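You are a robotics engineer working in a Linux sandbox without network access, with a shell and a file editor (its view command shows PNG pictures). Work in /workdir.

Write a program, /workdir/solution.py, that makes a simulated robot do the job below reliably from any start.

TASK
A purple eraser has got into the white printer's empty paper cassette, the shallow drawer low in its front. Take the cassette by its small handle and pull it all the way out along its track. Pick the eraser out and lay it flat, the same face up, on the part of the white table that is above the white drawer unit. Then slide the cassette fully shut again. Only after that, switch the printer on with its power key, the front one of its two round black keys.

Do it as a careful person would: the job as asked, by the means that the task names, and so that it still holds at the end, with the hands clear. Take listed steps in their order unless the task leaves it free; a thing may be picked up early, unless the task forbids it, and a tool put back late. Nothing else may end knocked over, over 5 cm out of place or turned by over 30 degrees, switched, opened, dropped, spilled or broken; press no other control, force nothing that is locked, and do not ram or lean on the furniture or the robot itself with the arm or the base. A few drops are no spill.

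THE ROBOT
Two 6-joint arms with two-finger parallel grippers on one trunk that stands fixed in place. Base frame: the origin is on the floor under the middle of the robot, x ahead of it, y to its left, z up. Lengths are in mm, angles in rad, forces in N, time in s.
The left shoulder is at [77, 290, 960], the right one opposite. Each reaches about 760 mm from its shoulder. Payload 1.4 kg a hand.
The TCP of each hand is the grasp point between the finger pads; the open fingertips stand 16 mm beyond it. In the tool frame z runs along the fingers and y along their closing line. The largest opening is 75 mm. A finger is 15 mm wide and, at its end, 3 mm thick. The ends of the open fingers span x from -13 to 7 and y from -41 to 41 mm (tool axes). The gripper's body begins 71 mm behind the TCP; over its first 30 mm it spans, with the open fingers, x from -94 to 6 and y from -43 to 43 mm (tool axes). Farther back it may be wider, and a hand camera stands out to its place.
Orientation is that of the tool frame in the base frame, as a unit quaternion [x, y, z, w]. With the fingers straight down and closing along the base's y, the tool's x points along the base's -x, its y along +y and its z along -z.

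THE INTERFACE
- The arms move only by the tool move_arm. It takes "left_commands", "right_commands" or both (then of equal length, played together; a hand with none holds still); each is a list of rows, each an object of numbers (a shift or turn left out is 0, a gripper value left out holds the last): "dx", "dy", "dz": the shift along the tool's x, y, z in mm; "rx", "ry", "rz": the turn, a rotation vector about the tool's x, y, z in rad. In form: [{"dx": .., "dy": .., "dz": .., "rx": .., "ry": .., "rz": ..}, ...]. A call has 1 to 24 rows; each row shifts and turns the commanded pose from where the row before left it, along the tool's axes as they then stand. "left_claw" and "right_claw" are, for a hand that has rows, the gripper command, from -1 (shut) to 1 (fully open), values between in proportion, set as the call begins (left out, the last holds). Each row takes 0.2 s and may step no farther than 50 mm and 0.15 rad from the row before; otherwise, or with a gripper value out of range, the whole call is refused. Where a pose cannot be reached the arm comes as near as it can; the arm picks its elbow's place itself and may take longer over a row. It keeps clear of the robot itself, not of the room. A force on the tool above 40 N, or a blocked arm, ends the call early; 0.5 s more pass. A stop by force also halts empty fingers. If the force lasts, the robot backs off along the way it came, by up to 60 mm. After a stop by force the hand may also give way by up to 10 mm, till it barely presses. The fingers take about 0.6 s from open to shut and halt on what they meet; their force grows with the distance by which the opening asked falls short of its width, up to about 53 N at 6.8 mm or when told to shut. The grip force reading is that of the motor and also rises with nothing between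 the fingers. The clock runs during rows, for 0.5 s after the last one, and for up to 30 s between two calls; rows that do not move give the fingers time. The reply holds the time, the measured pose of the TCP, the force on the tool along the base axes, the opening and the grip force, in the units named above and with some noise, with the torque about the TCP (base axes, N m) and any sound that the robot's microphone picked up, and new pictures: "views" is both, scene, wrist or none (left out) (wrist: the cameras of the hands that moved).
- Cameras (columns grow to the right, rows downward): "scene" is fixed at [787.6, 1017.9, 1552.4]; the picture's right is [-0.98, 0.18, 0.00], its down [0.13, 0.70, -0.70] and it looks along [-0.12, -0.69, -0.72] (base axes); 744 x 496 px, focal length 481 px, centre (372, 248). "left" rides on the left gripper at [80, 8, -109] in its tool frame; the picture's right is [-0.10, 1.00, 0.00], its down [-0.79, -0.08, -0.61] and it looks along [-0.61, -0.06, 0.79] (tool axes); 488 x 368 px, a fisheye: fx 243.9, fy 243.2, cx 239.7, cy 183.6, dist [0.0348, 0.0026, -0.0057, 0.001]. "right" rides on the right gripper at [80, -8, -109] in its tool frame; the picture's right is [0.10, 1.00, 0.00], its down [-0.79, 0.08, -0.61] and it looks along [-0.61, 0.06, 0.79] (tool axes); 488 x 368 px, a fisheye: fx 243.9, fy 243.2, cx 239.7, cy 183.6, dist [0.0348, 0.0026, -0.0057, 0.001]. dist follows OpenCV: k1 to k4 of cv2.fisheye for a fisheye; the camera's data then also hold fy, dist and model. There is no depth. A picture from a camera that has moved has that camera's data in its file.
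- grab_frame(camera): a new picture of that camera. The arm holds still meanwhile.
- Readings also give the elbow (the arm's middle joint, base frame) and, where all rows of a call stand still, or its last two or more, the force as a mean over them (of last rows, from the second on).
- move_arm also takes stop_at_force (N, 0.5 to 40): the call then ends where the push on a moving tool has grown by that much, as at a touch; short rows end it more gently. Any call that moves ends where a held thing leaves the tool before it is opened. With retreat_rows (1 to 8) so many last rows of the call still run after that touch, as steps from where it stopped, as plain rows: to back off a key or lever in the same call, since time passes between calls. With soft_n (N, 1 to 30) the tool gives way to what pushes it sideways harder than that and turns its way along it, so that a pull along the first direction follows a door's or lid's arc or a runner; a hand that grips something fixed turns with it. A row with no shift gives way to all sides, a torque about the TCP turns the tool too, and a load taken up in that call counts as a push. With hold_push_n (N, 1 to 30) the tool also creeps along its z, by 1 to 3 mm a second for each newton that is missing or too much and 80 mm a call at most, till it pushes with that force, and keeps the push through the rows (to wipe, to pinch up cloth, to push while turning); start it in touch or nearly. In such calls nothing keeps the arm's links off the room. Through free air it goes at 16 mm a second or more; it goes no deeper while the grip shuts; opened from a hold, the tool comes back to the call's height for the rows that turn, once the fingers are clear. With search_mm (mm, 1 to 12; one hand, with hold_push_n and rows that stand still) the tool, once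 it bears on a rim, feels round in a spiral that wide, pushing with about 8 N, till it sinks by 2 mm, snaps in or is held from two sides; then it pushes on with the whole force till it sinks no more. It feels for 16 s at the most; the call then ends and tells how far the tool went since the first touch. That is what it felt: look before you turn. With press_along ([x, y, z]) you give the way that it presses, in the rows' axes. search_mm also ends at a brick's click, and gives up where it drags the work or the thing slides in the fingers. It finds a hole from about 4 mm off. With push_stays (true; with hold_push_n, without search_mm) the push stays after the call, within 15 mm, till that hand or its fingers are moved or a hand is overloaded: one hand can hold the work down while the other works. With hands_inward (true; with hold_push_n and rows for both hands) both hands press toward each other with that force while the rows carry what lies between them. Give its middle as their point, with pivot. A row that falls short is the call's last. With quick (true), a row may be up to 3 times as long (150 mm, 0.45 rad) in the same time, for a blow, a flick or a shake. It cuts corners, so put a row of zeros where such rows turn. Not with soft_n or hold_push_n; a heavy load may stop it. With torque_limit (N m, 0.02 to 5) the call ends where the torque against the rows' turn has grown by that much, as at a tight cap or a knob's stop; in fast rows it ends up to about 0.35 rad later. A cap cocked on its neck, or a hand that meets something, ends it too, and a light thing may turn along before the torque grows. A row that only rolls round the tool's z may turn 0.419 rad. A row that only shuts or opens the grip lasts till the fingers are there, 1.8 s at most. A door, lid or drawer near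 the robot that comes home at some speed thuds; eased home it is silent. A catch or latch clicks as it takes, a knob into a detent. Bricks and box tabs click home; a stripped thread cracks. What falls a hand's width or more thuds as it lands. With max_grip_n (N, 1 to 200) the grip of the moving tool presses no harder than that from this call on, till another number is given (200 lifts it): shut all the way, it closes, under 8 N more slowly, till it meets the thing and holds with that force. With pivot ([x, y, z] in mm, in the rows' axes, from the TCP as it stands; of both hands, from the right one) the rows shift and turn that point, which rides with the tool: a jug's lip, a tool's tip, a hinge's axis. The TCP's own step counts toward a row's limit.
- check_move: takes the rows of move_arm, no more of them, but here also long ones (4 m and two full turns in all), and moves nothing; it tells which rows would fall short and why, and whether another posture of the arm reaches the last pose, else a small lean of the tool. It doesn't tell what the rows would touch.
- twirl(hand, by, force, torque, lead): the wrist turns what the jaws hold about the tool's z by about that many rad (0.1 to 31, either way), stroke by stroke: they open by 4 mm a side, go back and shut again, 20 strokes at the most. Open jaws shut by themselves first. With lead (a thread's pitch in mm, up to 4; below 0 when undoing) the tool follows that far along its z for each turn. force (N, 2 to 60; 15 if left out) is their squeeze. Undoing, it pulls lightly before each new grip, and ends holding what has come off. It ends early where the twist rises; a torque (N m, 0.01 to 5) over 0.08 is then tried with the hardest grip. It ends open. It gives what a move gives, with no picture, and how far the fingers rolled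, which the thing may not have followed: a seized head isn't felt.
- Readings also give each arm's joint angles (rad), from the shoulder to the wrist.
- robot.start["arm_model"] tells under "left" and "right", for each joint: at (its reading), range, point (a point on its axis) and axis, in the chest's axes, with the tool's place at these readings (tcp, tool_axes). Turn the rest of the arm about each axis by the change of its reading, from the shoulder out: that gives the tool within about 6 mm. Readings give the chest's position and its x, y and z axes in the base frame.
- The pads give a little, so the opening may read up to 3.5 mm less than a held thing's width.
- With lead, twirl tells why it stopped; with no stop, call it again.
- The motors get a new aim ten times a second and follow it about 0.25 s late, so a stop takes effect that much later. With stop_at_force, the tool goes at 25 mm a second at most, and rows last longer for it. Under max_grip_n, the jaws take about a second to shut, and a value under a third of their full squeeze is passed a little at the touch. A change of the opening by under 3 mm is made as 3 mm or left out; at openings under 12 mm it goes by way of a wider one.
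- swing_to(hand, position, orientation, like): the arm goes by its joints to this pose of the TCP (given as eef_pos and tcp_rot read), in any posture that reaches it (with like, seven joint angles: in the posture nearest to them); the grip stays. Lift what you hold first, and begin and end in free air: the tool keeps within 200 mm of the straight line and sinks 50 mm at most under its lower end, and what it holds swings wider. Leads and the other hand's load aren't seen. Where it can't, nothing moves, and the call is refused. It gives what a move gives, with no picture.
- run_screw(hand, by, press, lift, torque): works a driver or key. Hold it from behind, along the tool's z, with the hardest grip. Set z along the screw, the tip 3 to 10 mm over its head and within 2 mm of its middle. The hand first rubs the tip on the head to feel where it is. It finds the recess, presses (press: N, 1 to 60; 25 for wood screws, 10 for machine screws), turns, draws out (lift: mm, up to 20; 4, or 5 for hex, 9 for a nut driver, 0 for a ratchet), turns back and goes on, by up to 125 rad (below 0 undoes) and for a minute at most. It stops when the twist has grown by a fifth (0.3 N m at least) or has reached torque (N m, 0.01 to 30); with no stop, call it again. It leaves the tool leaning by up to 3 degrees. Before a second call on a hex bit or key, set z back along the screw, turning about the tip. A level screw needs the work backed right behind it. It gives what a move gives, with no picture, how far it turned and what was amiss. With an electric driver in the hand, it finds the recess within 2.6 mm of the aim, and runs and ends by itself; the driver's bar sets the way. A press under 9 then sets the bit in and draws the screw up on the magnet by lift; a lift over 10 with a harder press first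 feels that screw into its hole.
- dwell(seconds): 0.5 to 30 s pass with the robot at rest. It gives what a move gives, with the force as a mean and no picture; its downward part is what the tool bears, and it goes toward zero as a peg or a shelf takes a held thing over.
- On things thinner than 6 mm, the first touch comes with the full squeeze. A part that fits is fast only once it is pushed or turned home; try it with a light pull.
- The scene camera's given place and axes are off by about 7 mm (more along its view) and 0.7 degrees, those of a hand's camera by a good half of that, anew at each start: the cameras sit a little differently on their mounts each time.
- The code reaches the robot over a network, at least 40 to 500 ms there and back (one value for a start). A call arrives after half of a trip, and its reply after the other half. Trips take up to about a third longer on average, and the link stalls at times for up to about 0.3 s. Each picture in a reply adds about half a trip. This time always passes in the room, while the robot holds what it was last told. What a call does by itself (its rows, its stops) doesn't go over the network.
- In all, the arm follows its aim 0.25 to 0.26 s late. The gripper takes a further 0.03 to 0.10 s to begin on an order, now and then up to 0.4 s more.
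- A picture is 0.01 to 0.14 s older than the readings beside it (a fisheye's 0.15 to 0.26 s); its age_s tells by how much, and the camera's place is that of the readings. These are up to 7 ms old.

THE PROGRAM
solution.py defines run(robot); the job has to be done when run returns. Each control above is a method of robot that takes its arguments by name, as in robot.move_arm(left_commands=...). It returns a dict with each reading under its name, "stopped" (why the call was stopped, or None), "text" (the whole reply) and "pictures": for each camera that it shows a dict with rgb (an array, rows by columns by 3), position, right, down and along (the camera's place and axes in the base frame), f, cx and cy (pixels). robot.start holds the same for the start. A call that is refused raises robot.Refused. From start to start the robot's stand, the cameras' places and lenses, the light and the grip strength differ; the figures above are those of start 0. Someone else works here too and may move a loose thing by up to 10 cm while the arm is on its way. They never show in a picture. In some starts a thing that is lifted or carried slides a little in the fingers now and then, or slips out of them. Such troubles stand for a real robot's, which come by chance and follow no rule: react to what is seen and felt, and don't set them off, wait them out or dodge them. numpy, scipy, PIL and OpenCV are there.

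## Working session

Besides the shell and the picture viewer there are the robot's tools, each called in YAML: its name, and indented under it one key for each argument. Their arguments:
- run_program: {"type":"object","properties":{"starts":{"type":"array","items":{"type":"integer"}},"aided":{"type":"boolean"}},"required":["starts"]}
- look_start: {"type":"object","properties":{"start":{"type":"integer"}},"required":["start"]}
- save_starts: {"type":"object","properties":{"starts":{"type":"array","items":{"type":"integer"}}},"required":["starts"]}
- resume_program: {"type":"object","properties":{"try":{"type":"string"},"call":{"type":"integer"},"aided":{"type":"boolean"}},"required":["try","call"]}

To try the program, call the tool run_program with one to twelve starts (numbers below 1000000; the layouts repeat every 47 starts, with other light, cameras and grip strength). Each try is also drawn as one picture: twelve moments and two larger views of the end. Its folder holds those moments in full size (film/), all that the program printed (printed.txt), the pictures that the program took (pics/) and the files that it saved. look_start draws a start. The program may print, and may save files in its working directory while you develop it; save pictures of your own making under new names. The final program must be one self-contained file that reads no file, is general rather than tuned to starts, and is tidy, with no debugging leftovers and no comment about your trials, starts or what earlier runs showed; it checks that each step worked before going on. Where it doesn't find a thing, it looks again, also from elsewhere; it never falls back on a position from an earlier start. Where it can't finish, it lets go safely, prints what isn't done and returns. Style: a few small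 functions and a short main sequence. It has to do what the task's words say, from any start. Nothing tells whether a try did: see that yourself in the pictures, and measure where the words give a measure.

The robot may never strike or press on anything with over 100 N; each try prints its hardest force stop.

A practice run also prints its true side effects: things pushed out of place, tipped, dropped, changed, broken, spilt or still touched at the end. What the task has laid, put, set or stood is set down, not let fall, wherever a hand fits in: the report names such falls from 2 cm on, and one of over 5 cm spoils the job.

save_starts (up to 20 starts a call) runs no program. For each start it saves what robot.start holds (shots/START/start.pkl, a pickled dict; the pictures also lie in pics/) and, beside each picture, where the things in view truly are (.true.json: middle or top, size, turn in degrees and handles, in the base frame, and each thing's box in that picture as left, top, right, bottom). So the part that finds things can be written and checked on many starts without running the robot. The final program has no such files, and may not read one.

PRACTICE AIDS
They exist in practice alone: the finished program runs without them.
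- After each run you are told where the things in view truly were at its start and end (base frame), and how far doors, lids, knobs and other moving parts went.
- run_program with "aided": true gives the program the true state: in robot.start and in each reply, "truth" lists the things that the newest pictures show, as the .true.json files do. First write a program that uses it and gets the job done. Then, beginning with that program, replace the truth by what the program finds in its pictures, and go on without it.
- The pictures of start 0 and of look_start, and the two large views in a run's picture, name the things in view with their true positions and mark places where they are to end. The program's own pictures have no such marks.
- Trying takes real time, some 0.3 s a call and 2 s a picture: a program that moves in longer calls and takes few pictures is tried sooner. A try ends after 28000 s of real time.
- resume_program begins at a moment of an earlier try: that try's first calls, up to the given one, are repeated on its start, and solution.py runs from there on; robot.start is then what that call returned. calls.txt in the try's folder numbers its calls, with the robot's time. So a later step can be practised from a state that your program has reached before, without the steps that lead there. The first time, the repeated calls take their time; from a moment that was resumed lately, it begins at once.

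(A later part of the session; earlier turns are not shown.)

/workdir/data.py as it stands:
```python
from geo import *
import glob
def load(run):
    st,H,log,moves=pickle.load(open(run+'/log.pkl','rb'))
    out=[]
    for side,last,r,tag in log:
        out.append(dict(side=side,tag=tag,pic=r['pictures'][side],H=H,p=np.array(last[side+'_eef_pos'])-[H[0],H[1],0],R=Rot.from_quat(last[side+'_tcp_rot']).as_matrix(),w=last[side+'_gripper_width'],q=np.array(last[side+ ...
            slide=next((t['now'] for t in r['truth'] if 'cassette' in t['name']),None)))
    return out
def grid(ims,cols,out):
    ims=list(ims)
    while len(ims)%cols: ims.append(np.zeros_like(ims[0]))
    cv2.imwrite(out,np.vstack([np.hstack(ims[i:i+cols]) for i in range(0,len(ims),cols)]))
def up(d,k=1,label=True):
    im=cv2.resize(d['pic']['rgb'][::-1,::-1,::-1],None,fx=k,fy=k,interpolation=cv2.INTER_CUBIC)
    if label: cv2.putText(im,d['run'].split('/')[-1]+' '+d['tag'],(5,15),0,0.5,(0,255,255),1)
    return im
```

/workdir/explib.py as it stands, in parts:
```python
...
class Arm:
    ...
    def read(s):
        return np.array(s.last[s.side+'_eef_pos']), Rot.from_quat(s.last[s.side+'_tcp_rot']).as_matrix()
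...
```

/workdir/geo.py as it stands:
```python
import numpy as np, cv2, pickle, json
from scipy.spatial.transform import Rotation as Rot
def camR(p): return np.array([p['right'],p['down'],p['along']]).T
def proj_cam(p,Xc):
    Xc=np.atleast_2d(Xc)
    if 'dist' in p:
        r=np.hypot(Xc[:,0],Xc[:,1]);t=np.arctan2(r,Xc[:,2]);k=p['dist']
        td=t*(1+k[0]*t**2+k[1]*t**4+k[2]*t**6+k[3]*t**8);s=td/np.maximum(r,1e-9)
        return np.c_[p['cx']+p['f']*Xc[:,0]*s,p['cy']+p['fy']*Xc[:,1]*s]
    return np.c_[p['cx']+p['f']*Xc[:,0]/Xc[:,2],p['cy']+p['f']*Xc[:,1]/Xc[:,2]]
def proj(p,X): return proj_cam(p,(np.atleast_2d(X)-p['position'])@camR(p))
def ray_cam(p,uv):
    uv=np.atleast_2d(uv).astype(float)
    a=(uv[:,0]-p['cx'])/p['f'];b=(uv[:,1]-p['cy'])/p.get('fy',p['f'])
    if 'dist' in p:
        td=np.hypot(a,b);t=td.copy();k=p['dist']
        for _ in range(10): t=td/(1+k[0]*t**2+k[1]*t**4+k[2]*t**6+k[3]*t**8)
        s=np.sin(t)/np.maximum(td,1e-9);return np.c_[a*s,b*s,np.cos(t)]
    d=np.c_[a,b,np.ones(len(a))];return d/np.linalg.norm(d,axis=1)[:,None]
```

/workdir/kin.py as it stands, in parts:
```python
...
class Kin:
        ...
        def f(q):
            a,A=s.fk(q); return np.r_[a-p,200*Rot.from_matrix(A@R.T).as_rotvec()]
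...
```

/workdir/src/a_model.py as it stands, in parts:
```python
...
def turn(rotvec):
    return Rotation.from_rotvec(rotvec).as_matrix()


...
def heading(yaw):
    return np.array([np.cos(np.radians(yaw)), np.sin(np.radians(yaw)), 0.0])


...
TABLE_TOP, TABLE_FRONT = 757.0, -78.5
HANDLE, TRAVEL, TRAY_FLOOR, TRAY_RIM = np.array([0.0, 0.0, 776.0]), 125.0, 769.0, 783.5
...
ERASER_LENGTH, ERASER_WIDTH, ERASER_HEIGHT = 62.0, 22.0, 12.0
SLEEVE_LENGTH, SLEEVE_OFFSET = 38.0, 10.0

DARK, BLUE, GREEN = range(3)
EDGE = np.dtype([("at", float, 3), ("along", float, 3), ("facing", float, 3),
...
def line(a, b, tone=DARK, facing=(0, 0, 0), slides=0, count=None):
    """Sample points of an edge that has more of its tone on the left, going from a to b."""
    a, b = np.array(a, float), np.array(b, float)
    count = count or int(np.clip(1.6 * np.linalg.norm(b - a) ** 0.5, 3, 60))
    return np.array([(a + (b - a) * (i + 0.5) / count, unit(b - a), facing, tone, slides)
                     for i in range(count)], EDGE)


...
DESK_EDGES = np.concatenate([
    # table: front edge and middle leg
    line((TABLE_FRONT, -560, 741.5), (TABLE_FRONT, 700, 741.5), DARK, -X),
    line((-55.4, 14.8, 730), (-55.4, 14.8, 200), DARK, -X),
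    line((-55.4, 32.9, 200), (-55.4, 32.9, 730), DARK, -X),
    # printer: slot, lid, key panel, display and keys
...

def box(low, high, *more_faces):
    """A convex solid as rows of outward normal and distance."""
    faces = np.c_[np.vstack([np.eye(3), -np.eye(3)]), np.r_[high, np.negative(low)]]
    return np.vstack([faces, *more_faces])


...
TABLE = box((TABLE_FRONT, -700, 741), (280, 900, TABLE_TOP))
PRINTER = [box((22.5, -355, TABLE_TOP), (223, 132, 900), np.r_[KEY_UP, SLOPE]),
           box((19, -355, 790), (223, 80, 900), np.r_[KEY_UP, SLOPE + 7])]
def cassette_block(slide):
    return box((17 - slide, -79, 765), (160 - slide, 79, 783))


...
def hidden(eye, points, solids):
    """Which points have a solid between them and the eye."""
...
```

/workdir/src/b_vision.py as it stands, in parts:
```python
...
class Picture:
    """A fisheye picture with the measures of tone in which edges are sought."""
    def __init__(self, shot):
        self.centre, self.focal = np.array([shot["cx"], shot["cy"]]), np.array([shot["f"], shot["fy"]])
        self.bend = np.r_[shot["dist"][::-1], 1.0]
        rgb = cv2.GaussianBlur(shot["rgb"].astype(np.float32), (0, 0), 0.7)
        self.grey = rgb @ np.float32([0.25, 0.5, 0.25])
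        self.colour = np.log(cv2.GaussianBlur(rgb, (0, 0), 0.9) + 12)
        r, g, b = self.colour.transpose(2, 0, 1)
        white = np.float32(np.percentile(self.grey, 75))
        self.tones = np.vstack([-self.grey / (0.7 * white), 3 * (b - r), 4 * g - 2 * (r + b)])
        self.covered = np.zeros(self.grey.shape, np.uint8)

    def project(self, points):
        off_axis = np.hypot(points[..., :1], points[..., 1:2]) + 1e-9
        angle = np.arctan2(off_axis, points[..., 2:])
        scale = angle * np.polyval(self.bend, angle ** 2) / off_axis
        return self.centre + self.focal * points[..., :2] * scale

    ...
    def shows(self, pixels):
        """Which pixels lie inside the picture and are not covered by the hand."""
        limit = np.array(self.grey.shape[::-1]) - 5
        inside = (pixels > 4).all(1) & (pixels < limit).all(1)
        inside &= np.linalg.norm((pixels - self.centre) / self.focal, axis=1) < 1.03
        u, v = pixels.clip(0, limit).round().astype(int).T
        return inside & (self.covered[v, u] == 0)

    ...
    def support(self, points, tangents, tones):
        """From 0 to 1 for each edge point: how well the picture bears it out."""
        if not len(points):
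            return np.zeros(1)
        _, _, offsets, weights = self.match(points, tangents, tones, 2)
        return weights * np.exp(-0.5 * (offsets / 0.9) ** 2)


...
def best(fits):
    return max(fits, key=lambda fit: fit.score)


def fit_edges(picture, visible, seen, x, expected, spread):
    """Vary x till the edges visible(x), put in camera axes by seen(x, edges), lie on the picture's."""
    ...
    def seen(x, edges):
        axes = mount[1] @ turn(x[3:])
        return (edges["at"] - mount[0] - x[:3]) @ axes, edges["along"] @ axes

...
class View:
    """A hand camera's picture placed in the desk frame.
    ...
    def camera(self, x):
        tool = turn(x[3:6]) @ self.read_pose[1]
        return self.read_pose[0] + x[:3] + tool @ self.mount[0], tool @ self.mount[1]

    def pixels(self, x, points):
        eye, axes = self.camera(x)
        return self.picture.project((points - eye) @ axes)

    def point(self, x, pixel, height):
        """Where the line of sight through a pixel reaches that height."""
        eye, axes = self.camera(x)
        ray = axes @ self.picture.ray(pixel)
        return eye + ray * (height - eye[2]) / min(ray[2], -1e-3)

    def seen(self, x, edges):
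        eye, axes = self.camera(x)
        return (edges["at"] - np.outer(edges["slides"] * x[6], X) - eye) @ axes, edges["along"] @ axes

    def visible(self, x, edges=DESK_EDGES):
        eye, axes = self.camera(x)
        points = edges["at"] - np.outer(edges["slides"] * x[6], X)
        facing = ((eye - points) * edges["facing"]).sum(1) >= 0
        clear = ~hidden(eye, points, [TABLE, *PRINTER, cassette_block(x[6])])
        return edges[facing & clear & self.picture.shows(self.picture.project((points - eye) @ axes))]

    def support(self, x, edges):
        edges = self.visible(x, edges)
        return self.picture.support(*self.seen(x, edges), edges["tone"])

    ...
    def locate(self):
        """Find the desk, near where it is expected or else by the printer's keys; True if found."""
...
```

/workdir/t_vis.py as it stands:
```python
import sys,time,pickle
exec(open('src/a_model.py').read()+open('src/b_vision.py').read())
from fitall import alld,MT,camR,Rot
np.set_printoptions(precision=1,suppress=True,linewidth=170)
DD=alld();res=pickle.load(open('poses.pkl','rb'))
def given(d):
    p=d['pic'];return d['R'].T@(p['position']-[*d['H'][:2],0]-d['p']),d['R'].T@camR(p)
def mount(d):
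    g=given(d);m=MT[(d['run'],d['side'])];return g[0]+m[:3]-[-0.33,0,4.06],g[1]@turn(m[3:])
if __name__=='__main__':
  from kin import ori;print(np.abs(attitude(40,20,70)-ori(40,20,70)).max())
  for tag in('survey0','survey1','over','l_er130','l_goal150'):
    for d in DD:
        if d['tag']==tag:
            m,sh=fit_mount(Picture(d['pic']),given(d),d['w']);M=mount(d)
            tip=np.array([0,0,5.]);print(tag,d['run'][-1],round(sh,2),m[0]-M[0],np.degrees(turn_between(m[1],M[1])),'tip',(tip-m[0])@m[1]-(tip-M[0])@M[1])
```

View /workdir/pics/a.png

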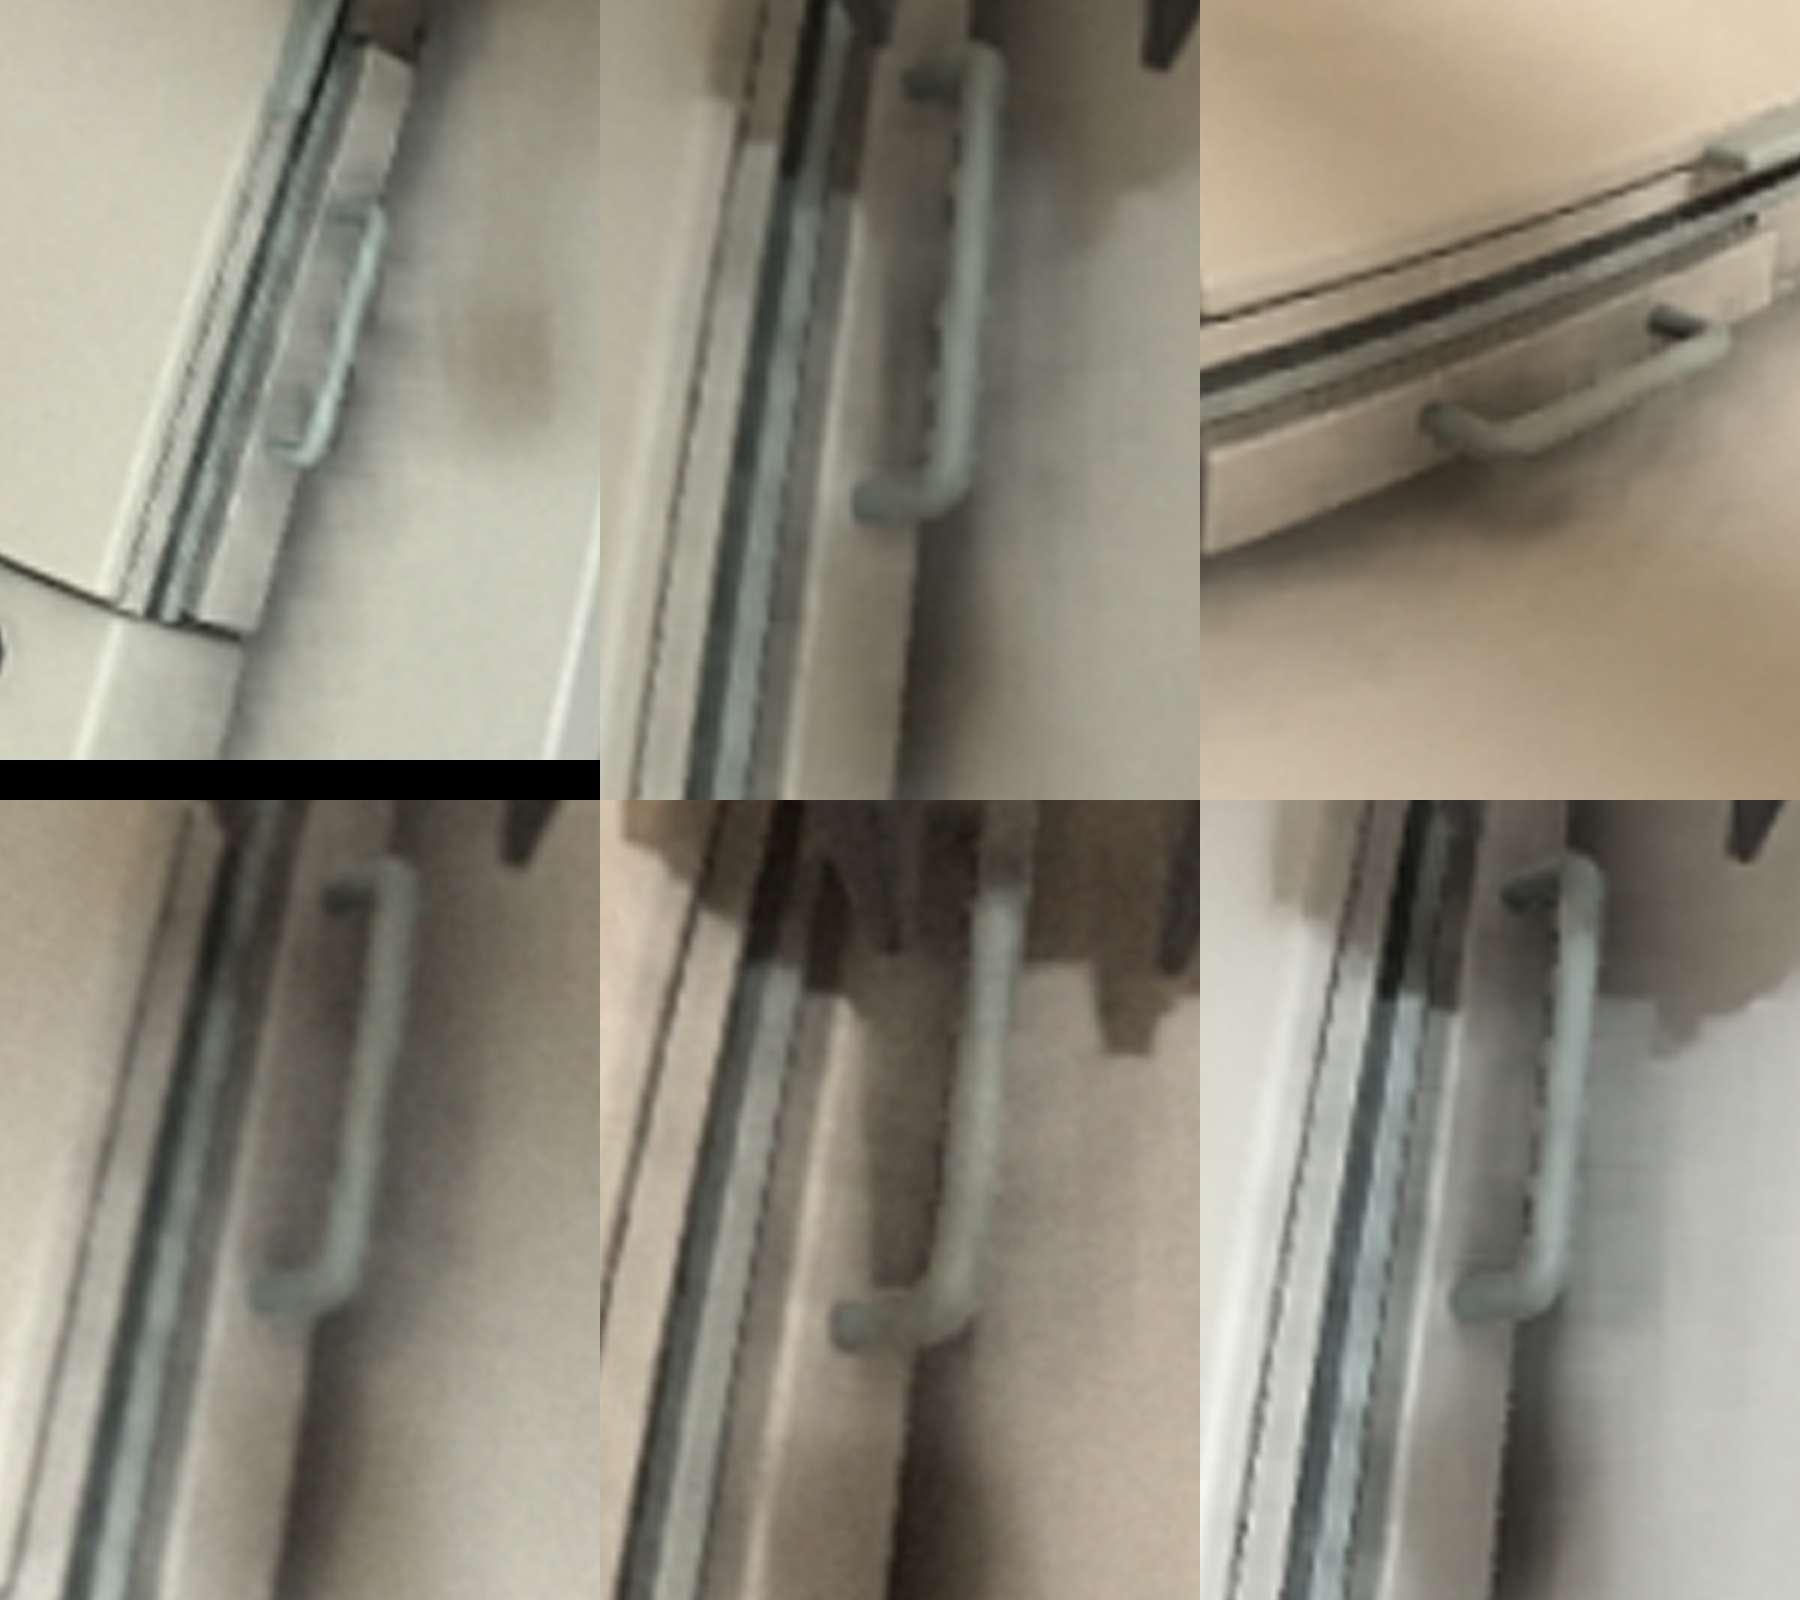

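```bash
cd /workdir; cat > src/c_eraser.py <<'EOF'


Eraser = namedtuple("Eraser", "centre yaw floor")


def purple_outlines(picture):
    """The outline pixels of each purple patch."""
    r, g, b = picture.colour.transpose(2, 0, 1)
    purple = np.minimum((r + b) / 2 - g, np.minimum(3 * (r - g), 1.5 * (b - g) + 0.15))
    patches = cv2.morphologyEx(np.uint8(purple > 0.22), cv2.MORPH_CLOSE, np.ones((3, 3)))
    outlines, _ = cv2.findContours(patches, cv2.RETR_EXTERNAL, cv2.CHAIN_APPROX_NONE)
    return [o[:, 0].astype(float) for o in outlines if cv2.contourArea(o) > 60]


def sleeve_corners(x, floor, eye):
    """Corners of the sleeve's faces that the eye sees; x is its middle and its yaw."""
    along, across = heading(x[2]), heading(x[2] + 90)
    middle = np.r_[x[:2], floor]
    corners = []
    for end, side in product((1, -1), (1, -1)):
        foot = middle + end * along * SLEEVE_LENGTH / 2 + side * across * ERASER_WIDTH / 2
        corners += [foot + Z * ERASER_HEIGHT] + [foot] * int(side * across @ (eye - foot) > 0)
    return np.array(corners)


def fit_sleeve(view, outline, floor):
    """Lay the sleeve flat at that height so that it fills the outline: (misfit in mm, middle and yaw)."""
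    ways = np.array([heading(a)[:2] for a in range(0, 360, 15)]).T
    eye, first = view.camera(view.x)[0], view.point(view.x, outline.mean(0), floor + 9)
    mm_per_pixel = np.linalg.norm(first - eye) / view.picture.focal[0]

    def misfit(x):
        return (view.pixels(view.x, sleeve_corners(x, floor, eye)) @ ways).max(0) - (outline @ ways).max(0)

    fit = min((least_squares(misfit, np.r_[first[:2], yaw], max_nfev=30) for yaw in range(0, 180, 30)),
              key=lambda fit: fit.cost)
    return mm_per_pixel * np.sqrt(np.mean(fit.fun ** 2)), fit.x


def bare_end_support(view, middle, yaw, floor):
    """How clearly the picture shows the bare rubber sticking out of the sleeve toward that yaw."""
    along, across = heading(yaw), heading(yaw + 90) * ERASER_WIDTH / 2
    root, tip = (np.r_[middle, floor] + along * d for d in (SLEEVE_LENGTH / 2 + 5, SLEEVE_OFFSET + ERASER_LENGTH / 2))
    eye = view.camera(view.x)[0]
    total = 0
    for a, b in ((root + across, tip + across), (tip + across, tip - across), (tip - across, root - across)):
        height = Z * (0 if np.cross(Z, b - a) @ (eye - a) > 0 else ERASER_HEIGHT)
        total += max(view.picture.support(*view.seen(view.x, line(*ends, tone)), np.full(len(line(*ends)), tone)).mean()
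                     for ends in ((a + height, b + height), (b + height, a + height)) for tone in (DARK, BLUE))
    return total


def find_eraser(view):
    """The eraser, if the view shows it lying flat in the cassette or on the table."""
    slide, found = view.x[6], []
    for outline in purple_outlines(view.picture):
        x, y, _ = view.point(view.x, outline.mean(0), TRAY_FLOOR + 9)
        floor = TRAY_FLOOR if 25 - slide < x < 30 and abs(y) < 80 else TABLE_TOP
        if TABLE_FRONT - 30 < x < 200 and abs(y) < 800:
            found.append((*fit_sleeve(view, outline, floor), floor))
    misfit, x, floor = min(found, key=lambda f: f[0], default=(np.inf, None, None))
    if misfit > 1.5:
        return None
    yaw = max(x[2], x[2] + 180, key=lambda yaw: bare_end_support(view, x[:2], yaw, floor))
    return Eraser(np.r_[x[:2], floor] + SLEEVE_OFFSET * heading(yaw), yaw, floor)
EOF
cat > t_er.py <<'EOF'
from t_vis import *
exec(open('src/c_eraser.py').read())
from data import up,grid
ims=[]
for d,r in zip(DD,res):
    if d['slide']>100 and d['tag'] in('back','over','r_er70','l_er130','l_er70','l_er35','l_goal150'):
        v=View(Picture(d['pic']),(d['p'],d['R']),mount(d),d['w'],r[0]);v.locate()
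        T=[t for t in d['truth'] if t['name']=='eraser']
        for o in purple_outlines(v.picture):
            p=v.point(v.x,o.mean(0),778)
            if abs(p[0])<250 and abs(p[1])<900:
                m,x=fit_sleeve(v,o,769 if abs(p[1])<80 else 757)
                print(d['run'][-1],d['tag'],len(o),round(m,2),x,np.array([bare_end_support(v,x[:2],y,769) for y in(-90,90)]),T and np.array(T[0]['centre'][:2])-d['H'][:2])
                if abs(p[1])<80 and d['tag'] in('over','l_er130','l_er70'):
                    im=up(d,5,False);c=([487,367]-o.mean(0)).astype(int)*5
                    for u in o: cv2.circle(im,tuple(int(a) for a in([487,367]-u)*5+2),1,(0,255,0),-1)
                    for u in v.pixels(v.x,sleeve_corners(x,769,v.camera(v.x)[0])): cv2.circle(im,tuple(int(a) for a in([487,367]-u)*5+2),3,(0,0,255),-1)
                    ims.append(cv2.copyMakeBorder(im,200,200,200,200,0)[c[1]:c[1]+380,c[0]:c[0]+400])
grid(ims,5,'pics/a.png')
EOF
python3 t_er.py
```

```text
0 back 106 2.09 [-57.1  10.   95.7] [1.7 0. ] [-59.   0.]
0 over 121 1.96 [-57.3   9.9  90.7] [1.7 0. ] [-59.   0.]
0 r_er70 145 1.61 [-57.1  11.4  89.2] [1.2 0. ] [-59.   0.]
0 l_er130 70 3.1 [-57.5   7.8 104.7] [1.1 0.3] [-59.   0.]
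0 l_er70 89 3.18 [-62.4   4.8 127.1] [0.8 0.3] [-59.   0.]
0 l_er35 90 2.78 [-72.1  19.5 121.8] [0.4 0.2] [-59.   0.]
0 l_goal150 140 32.28 [116.9 672.4 145.6] [0.6 0. ] [-59.   0.]
1 back 113 2.17 [-56.1  10.1  97.5] [1.3 0. ] [-58.   0.]
1 over 124 2.12 [-56.3  10.2  89.8] [1.5 0. ] [-58.   0.]
1 r_er70 151 1.78 [-56.8  11.2  91.5] [1.2 0. ] [-58.   0.]
1 l_er130 70 3.06 [-56.6   8.  102.8] [1.  0.5] [-58.   0.]
1 l_er70 83 2.74 [-67.1  14.8 116.7] [0.2 0.1] [-58.   0.]
1 l_er35 79 3.74 [-62.    1.5 -56.6] [0.7 1.1] [-58.   0.]
1 l_goal150 154 33.09 [111.7 667.3 156.4] [0.4 0. ] [-58.   0.]
3 back 111 2.87 [-59.8   9.9   9.6] [1.6 0.1] [-59.   0.]
3 over 119 2.55 [-57.    9.7  93. ] [1.5 0. ] [-59.   0.]
3 r_er70 144 2.21 [-57.4  11.3  87.4] [1. 0.] [-59.   0.]
3 l_er130 83 2.94 [-57.2   7.5 102.5] [1.1 0.1] [-59.   0.]
3 l_er70 90 2.94 [-67.1  14.5 119.3] [0.2 0. ] [-59.   0.]
3 l_er35 86 3.25 [-73.5  19.  119.2] [0.7 0.3] [-59.   0.]
3 l_goal150 149 33.54 [113.2 667.5 -26.7] [0.5 0. ] [-59.   0.]
5 back 112 1.93 [-56.1   9.7  95.7] [1.2 0. ] [-59.   0.]
5 over 132 1.6 [-56.5  10.1  91.7] [1.3 0. ] [-59.   0.]
5 r_er70 152 1.47 [-56.8  11.3  89.5] [1.4 0. ] [-59.   0.]
5 l_er130 71 3.02 [-56.2   7.  103.3] [1.  0.4] [-59.   0.]
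5 l_er70 88 2.6 [-68.6  16.2 117. ] [0.3 0.1] [-59.   0.]
5 l_goal150 147 34.0 [115.6 671.5 154.2] [0.6 0. ] [-59.   0.]
6 back 115 1.8 [-56.   10.2  96.3] [1.2 0. ] [-58.   0.]
6 over 127 1.65 [-55.8  10.   90.5] [1.6 0. ] [-58.   0.]
6 r_er70 151 1.46 [-56.   11.2  91.2] [1.4 0. ] [-58.   0.]
6 l_er130 67 2.64 [-55.3   7.4 101.4] [0.9 0.4] [-58.   0.]
6 l_er70 78 2.88 [-66.9  15.6 113.7] [0.5 0.3] [-58.   0.]
6 l_goal150 154 33.52 [114.7 670.2 -25.6] [0.5 0. ] [-58.   0.]
```

View /workdir/pics/a.png

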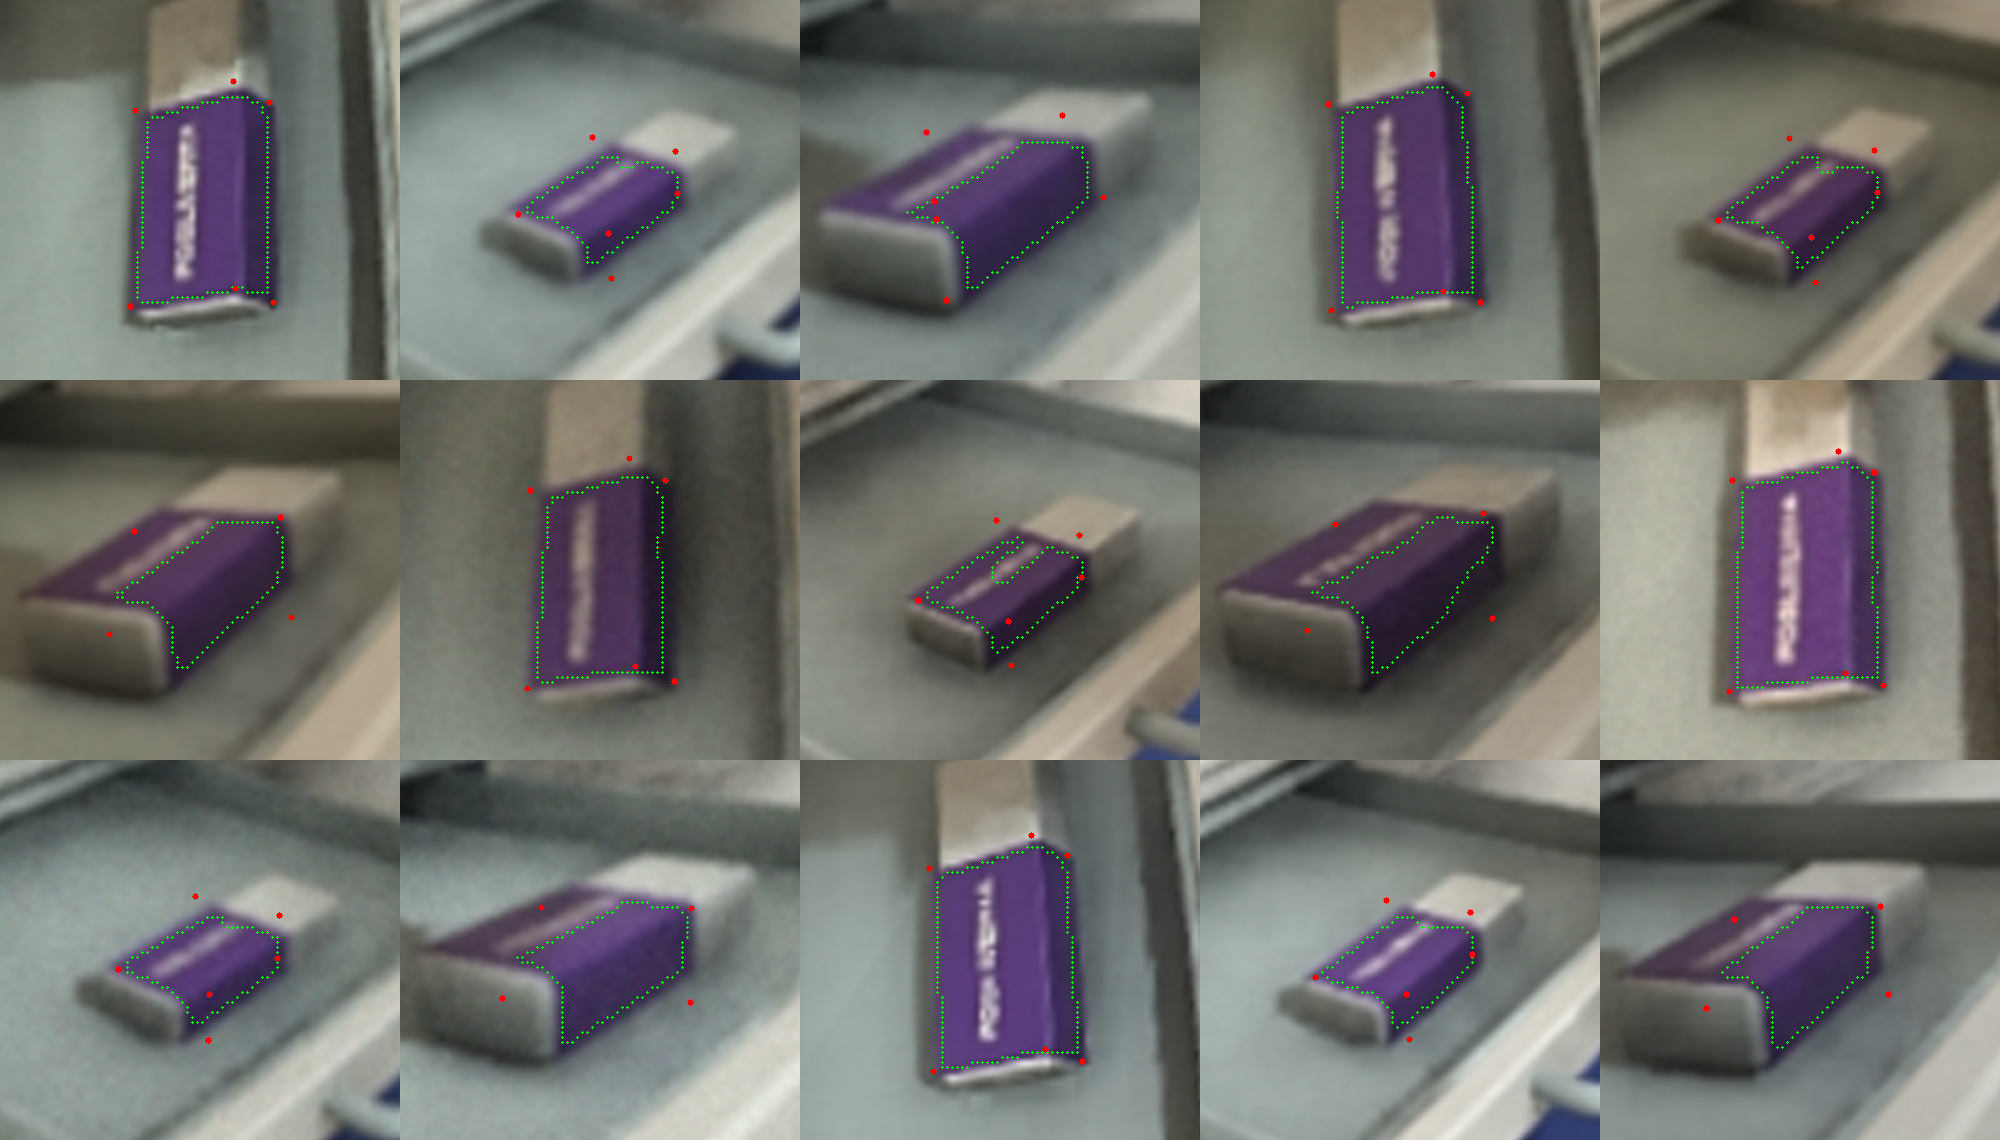

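```bash
cd /workdir; python3 - <<'EOF'
s=open('src/a_model.py').read()
s=s.replace("DARK, BLUE, GREEN = range(3)","DARK, BLUE, GREEN, PURPLE = range(4)")
s=s.replace('''def box(low''','''def sleeve_half():
    """One end and one long side of the eraser's purple sleeve, about the middle of its foot."""
    a, b = np.array([(-SLEEVE_LENGTH, -ERASER_WIDTH, 0), (SLEEVE_LENGTH, -ERASER_WIDTH, 0)]) / 2
    top = Z * ERASER_HEIGHT
    return np.concatenate([line(b + top, top - a, PURPLE, count=7), line(a + top, b + top, PURPLE, Y, count=10),
                           line(a, b, PURPLE, -Y, count=10), line(b, b + top, PURPLE, -Y, count=4),
                           line(a + top, a, PURPLE, -Y, count=4)])


def placed(edges, position, yaw=0):
    """The edges turned by yaw about z and moved to that position."""
    moved, axes = edges.copy(), turn(Z * np.radians(yaw))
    for field in ("at", "along", "facing"):
        moved[field] = edges[field] @ axes.T
    moved["at"] += position
    return moved


SLEEVE_EDGES = np.concatenate([sleeve_half(), placed(sleeve_half(), 0, 180)])


def box(low''')
open('src/a_model.py','w').write(s)
s=open('src/b_vision.py').read()
s=s.replace("3 * (b - r), 4 * g - 2 * (r + b)])","3 * (b - r), 4 * g - 2 * (r + b), r + b - 2 * g])")
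s=s.replace('''    def visible(self, x, edges=DESK_EDGES):
        eye, axes = self.camera(x)
        points = edges["at"] - np.outer(edges["slides"] * x[6], X)
        facing = ((eye - points) * edges["facing"]).sum(1) >= 0
        clear = ~hidden(eye, points, [TABLE, *PRINTER, cassette_block(x[6])])
        return edges[facing & clear & self.picture.shows(self.picture.project((points - eye) @ axes))]
''','''    def in_sight(self, x, edges, solids):
        eye, points = self.camera(x)[0], edges["at"] - np.outer(edges["slides"] * x[6], X)
        facing = ((eye - points) * edges["facing"]).sum(1) >= 0
        return facing & ~hidden(eye, points, solids) & self.picture.shows(self.pixels(x, points))

    def visible(self, x, edges=DESK_EDGES):
        return edges[self.in_sight(x, edges, [TABLE, *PRINTER, cassette_block(x[6])])]
''')
open('src/b_vision.py','w').write(s)
EOF
cat > src/c_eraser.py <<'EOF'


Eraser = namedtuple("Eraser", "foot yaw")


def purple_spots(picture):
    """The middle of each purple patch."""
    r, g, b = picture.colour.transpose(2, 0, 1)
    purple = ((r + b) / 2 - g > 0.17) & (r - g > 0.05) & (b - g > 0.03)
    _, _, stats, centres = cv2.connectedComponentsWithStats(np.uint8(purple))
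    return [c for c, area in zip(centres[1:], stats[1:, 4]) if area > 40]


def fit_sleeve(view, foot):
    """Fit the sleeve, lying flat near foot, to the picture; x is its middle and its yaw."""
    def at(x, edges):
        return placed(edges, np.r_[x[:2], foot[2]], x[2])

    def visible(x):
        return SLEEVE_EDGES[view.in_sight(view.x, at(x, SLEEVE_EDGES), [TABLE])]

    starts = [np.r_[foot[:2], yaw] for yaw in range(0, 180, 15)]
    return best(fit_edges(view.picture, visible, lambda x, edges: view.seen(view.x, at(x, edges)),
                          x, x, np.array([8.0, 8.0, 25.0])) for x in starts)


def bare_end_support(view, foot, yaw):
    """How clearly the picture shows bare rubber standing out of the sleeve toward that yaw."""
    root, tip = (foot + heading(yaw) * d for d in (SLEEVE_LENGTH / 2 + 5, SLEEVE_OFFSET + ERASER_LENGTH / 2))
    side, eye, total = heading(yaw + 90) * ERASER_WIDTH / 2, view.camera(view.x)[0], 0
    for a, b in ((root + side, tip + side), (tip + side, tip - side), (tip - side, root - side)):
        ends = np.array([a, b]) + Z * ERASER_HEIGHT * (np.cross(Z, b - a) @ (eye - a) < 0)
        lines = [line(*ends[::way], tone) for way, tone in product((1, -1), (DARK, BLUE))]
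        total += max(view.picture.support(*view.seen(view.x, e), e["tone"]).mean() for e in lines)
    return total


def find_eraser(view):
    """The eraser, if the view shows it lying flat in the cassette or on the table."""
    found = []
    for spot in purple_spots(view.picture):
        x, y, _ = view.point(view.x, spot, TRAY_FLOOR + 8)
        floor = TRAY_FLOOR if 25 - view.x[6] < x < 30 and abs(y) < 80 else TABLE_TOP
        foot = view.point(view.x, spot, floor + 8) - 8 * Z
        if TABLE_FRONT - 30 < foot[0] < 200 and abs(foot[1]) < 800:
            found.append((fit_sleeve(view, foot), floor))
    fit, floor = max(found, key=lambda f: f[0].score, default=(None, None))
    if fit is None or fit.share < 0.6:
        return None
    foot = np.r_[fit.x[:2], floor]
    yaw = max(fit.x[2], fit.x[2] + 180, key=lambda yaw: bare_end_support(view, foot, yaw))
    return Eraser(foot + SLEEVE_OFFSET * heading(yaw), yaw)
EOF
cat > t_er.py <<'EOF'
from t_vis import *
exec(open('src/c_eraser.py').read())
from data import up,grid
ims=[]
for d,r in zip(DD,res):
    if d['slide']>100 and d['tag'] in('back','over','r_er70','l_er130','l_er70','l_er35','l_goal150'):
        v=View(Picture(d['pic']),(d['p'],d['R']),mount(d),d['w'],r[0]);v.locate()
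        T=[t for t in d['truth'] if t['name']=='eraser']
        for o in purple_spots(v.picture):
            p=v.point(v.x,o,777)-8*Z
            if abs(p[0])<250 and abs(p[1])<900:
                f=fit_sleeve(v,p);x=f.x;ft=np.r_[x[:2],769]
                print(d['run'][-1],d['tag'],round(f.score),round(f.share,2),x,np.array([bare_end_support(v,ft,y) for y in(-90,90)]),T and np.array(T[0]['centre'][:2])-d['H'][:2])
                if abs(p[1])<80 and d['tag'] in('over','l_er130','l_er70'):
                    im=up(d,5,False);c=([487,367]-o).astype(int)*5
                    e=placed(SLEEVE_EDGES,ft,x[2]);e=e[v.in_sight(v.x,e,[TABLE])]
                    for u in v.pixels(v.x,e['at']): cv2.circle(im,tuple(int(a) for a in([487,367]-u)*5+2),2,(0,255,0),-1)
                    ims.append(cv2.copyMakeBorder(im,200,200,200,200,0)[c[1]:c[1]+380,c[0]:c[0]+400])
grid(ims[:15],5,'pics/a.png')
EOF
python3 t_er.py
```

```text
0 back 21 0.76 [-57.2  11.   93.2] [1.9 0. ] [-59.   0.]
0 over 22 0.78 [-57.7  10.7  91.6] [2. 0.] [-59.   0.]
0 r_er70 18 0.68 [-57.4  10.9  88.2] [1.4 0. ] [-59.   0.]
0 l_er130 14 0.6 [-56.4   9.7  94.5] [1.4 0.1] [-59.   0.]
0 l_er70 16 0.65 [-56.9   9.1  92. ] [1.5 0.2] [-59.   0.]
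0 l_er35 10 0.53 [-57.    8.8  91.7] [2.4 0.6] [-59.   0.]
0 l_goal150 1 0.3 [ 93.6 667.8  -2.9] [0.2 0.7] [-59.   0.]
1 back 17 0.66 [-56.3  11.2  93.8] [1.7 0. ] [-58.   0.]
1 over 19 0.71 [-56.7  11.   92.2] [1.8 0. ] [-58.   0.]
1 r_er70 15 0.61 [-56.8  10.7  88.4] [1.3 0. ] [-58.   0.]
1 l_er130 15 0.62 [-56.4  10.3  94.1] [1.6 0.3] [-58.   0.]
1 l_er70 16 0.64 [-56.6   9.4  91.9] [1.2 0. ] [-58.   0.]
1 l_er35 16 0.67 [-56.6   8.5  91.3] [1.6 0.5] [-58.   0.]
1 l_goal150 1 0.3 [ 88.7 663.1  -1.7] [0.5 0.7] [-58.   0.]
3 back 18 0.68 [-57.   11.   94.2] [1.6 0. ] [-59.   0.]
3 over 15 0.62 [-57.9  11.4  93.3] [1.7 0. ] [-59.   0.]
3 r_er70 15 0.61 [-58.   10.4  86.4] [1.2 0. ] [-59.   0.]
3 l_er130 20 0.74 [-57.9  10.4  92.6] [1.7 0.1] [-59.   0.]
3 l_er70 21 0.74 [-57.7  10.   90.8] [1.6 0.1] [-59.   0.]
3 l_er35 14 0.63 [-57.7   8.3  90.6] [2.6 0.8] [-59.   0.]
3 l_goal150 1 0.29 [ 91.  663.5 177.8] [0.5 0.7] [-59.   0.]
5 back 17 0.67 [-56.   10.6  92.6] [1.4 0. ] [-59.   0.]
5 over 21 0.74 [-56.8  10.6  91. ] [1.5 0. ] [-59.   0.]
5 r_er70 15 0.6 [-57.1  10.7  87.7] [1.3 0. ] [-59.   0.]
5 l_er130 14 0.59 [-56.4  10.   94.4] [1.5 0.3] [-59.   0.]
5 l_er70 14 0.6 [-56.6   9.   92. ] [1.7 0. ] [-59.   0.]
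5 l_er70 14 0.6 [-56.5   9.   92.1] [1.6 0. ] [-59.   0.]
5 l_er35 2 0.32 [-66.5  11.7 117.5] [0.9 0.4] [-59.   0.]
5 l_goal150 1 0.29 [ 92.3 668.2  -1.7] [0.4 0.5] [-59.   0.]
6 back 20 0.72 [-55.7  10.9  92. ] [1.4 0. ] [-58.   0.]
6 over 22 0.78 [-56.1  10.9  91.3] [1.8 0. ] [-58.   0.]
6 r_er70 18 0.67 [-55.9  11.1  89.3] [1.5 0. ] [-58.   0.]
6 l_er130 18 0.68 [-55.7  10.1  93.7] [1.4 0.4] [-58.   0.]
6 l_er70 17 0.68 [-55.9   9.6  91.6] [1.5 0. ] [-58.   0.]
6 l_er70 16 0.68 [-55.7   9.3  91.4] [1.5 0. ] [-58.   0.]
6 l_er35 1 0.3 [-50.7  -2.3  88.7] [1.5 0.7] [-58.   0.]
6 l_goal150 1 0.28 [ 93.5 665.4  -1. ] [0.5 0.9] [-58.   0.]
```

View /workdir/pics/a.png

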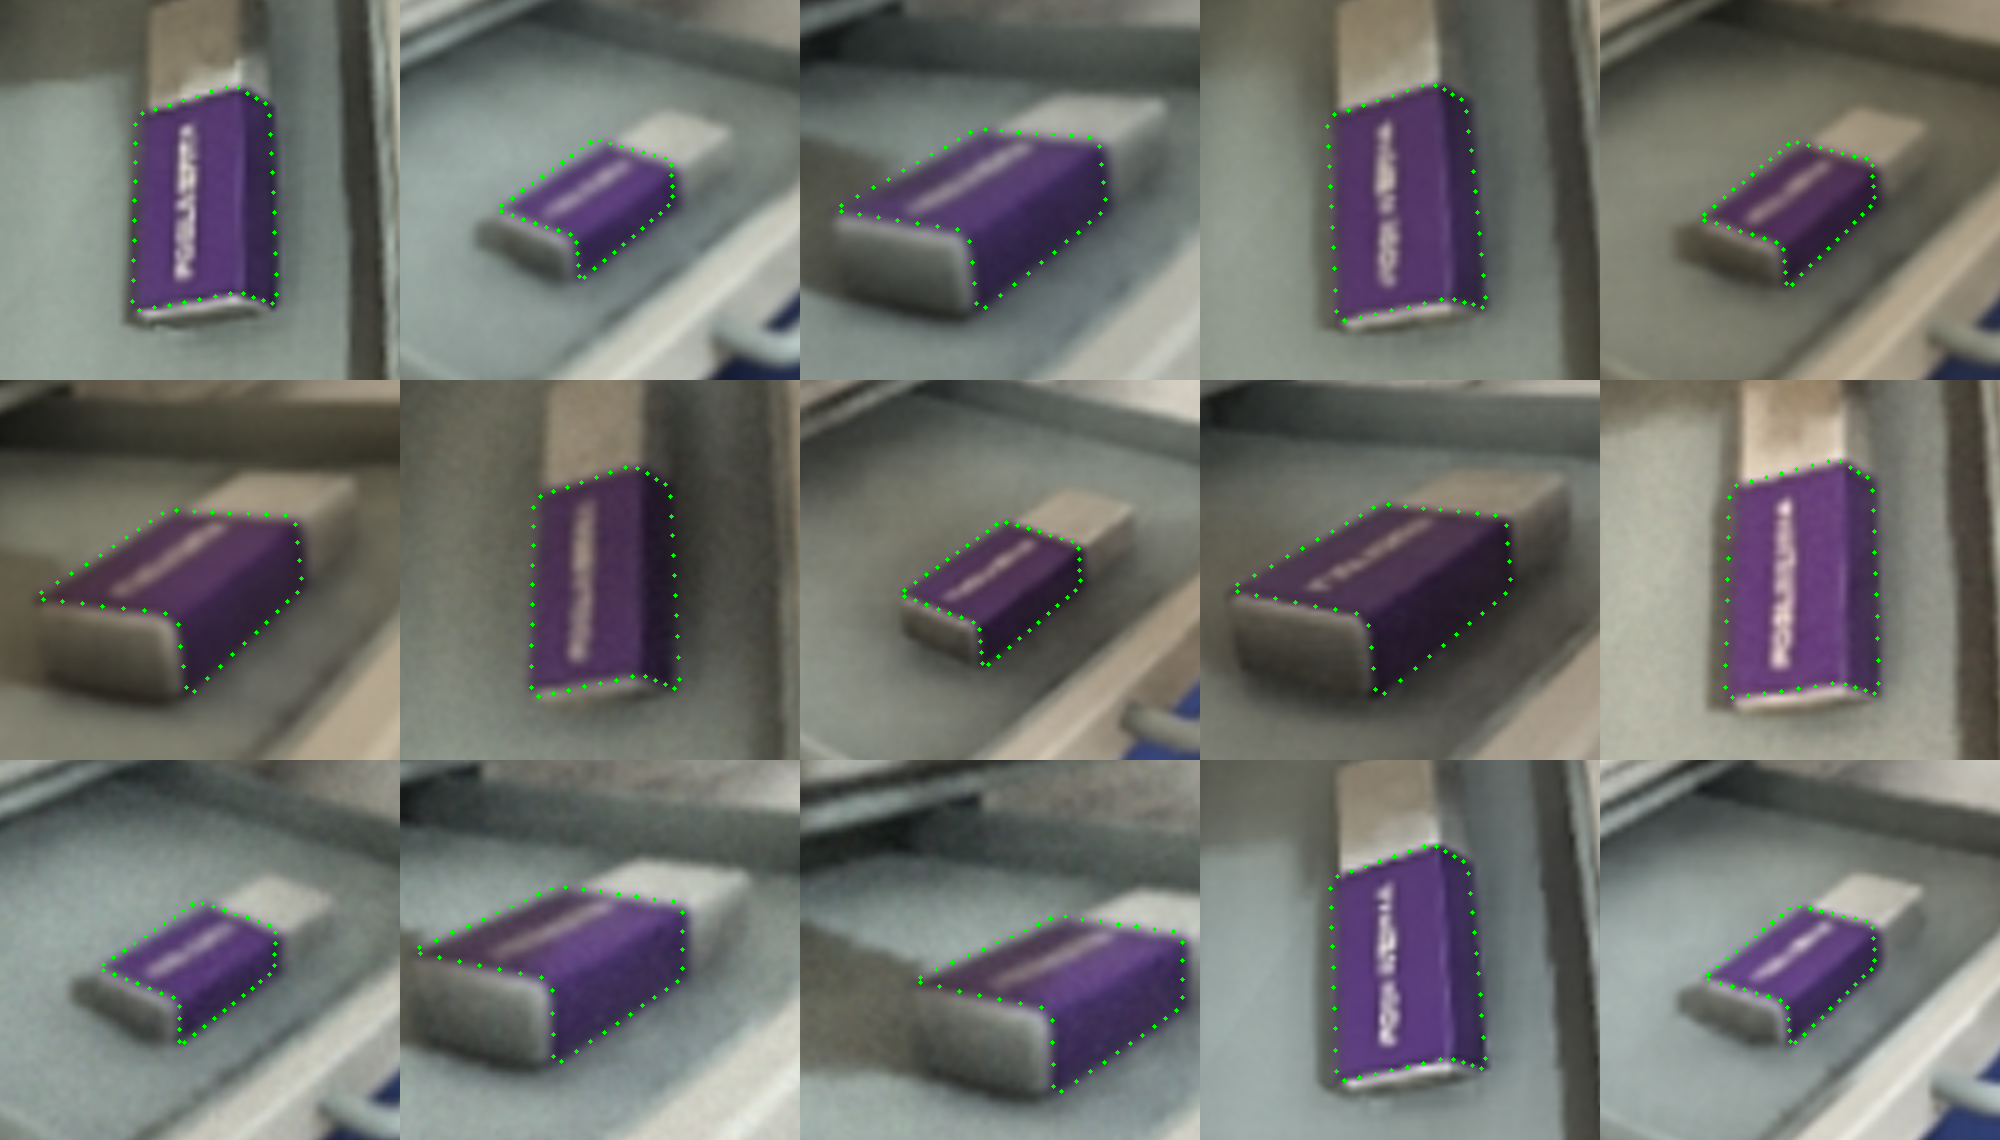

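```bash
cd /workdir; sed -i 's/r + b - 2 \* g\])/2 * (r + b) - 4 * g])/' src/b_vision.py; cat > t_er2.py <<'EOF'
from t_vis import *
exec(open('src/c_eraser.py').read())
V=[]
for d,r in zip(DD,res):
    if d['slide']>100 and d['tag'] in('back','over','r_er70','l_er130','l_er70'):
        v=View(Picture(d['pic']),(d['p'],d['R']),mount(d),d['w'],r[0]);v.locate()
        T=[t for t in d['truth'] if t['name']=='eraser'][0];V.append((v,np.array(T['centre'][:2])-d['H'][:2]))
def ev(L,W,Hh,fl):
    global SLEEVE_LENGTH,ERASER_WIDTH,ERASER_HEIGHT,SLEEVE_EDGES
    SLEEVE_LENGTH,ERASER_WIDTH,ERASER_HEIGHT=L,W,Hh
    SLEEVE_EDGES = np.concatenate([sleeve_half(), placed(sleeve_half(), 0, 180)])
    out=[]
    for v,t in V:
        at=lambda x,e:placed(e,np.r_[x[:2],fl],x[2]);x=np.r_[t+[1,10],90]
        f=fit_edges(v.picture,lambda x:SLEEVE_EDGES[v.in_sight(v.x,at(x,SLEEVE_EDGES),[TABLE])],lambda x,e:v.seen(v.x,at(x,e)),x,x,np.array([8,8,25.]))
        out.append(np.r_[f.share*100,f.x-np.r_[t,90]])
    return np.array(out)
p=np.array([38,22,12,769.]);b=ev(*p)[:,0].mean()
for it in range(4):
    for i in range(4):
        for s in(.5,-.5):
            q=p.copy();q[i]+=s;c=ev(*q)[:,0].mean()
            if c>b:p,b=q,c
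    o=ev(*p);print(p,o.mean(0),o.std(0),o[:,0].min())
EOF
python3 t_er2.py
```

```text
[ 38.   22.   12.  768.5] [71.5  2.4 10.   1.6] [5.9 0.6 1.  1.9] 62.14393560678273
[ 38.  22.  12. 768.] [74.6  2.9  9.7  1.5] [6.  0.7 1.4 1.8] 64.01082001635497
[ 38.   22.   12.  767.5] [77.4  3.4  9.2  1.4] [6.2 0.8 1.8 1.6] 66.09582297077232
[ 38.  22.  12. 767.] [80.4  3.9  8.8  1.3] [6.4 0.9 2.2 1.4] 67.02474988829306
```

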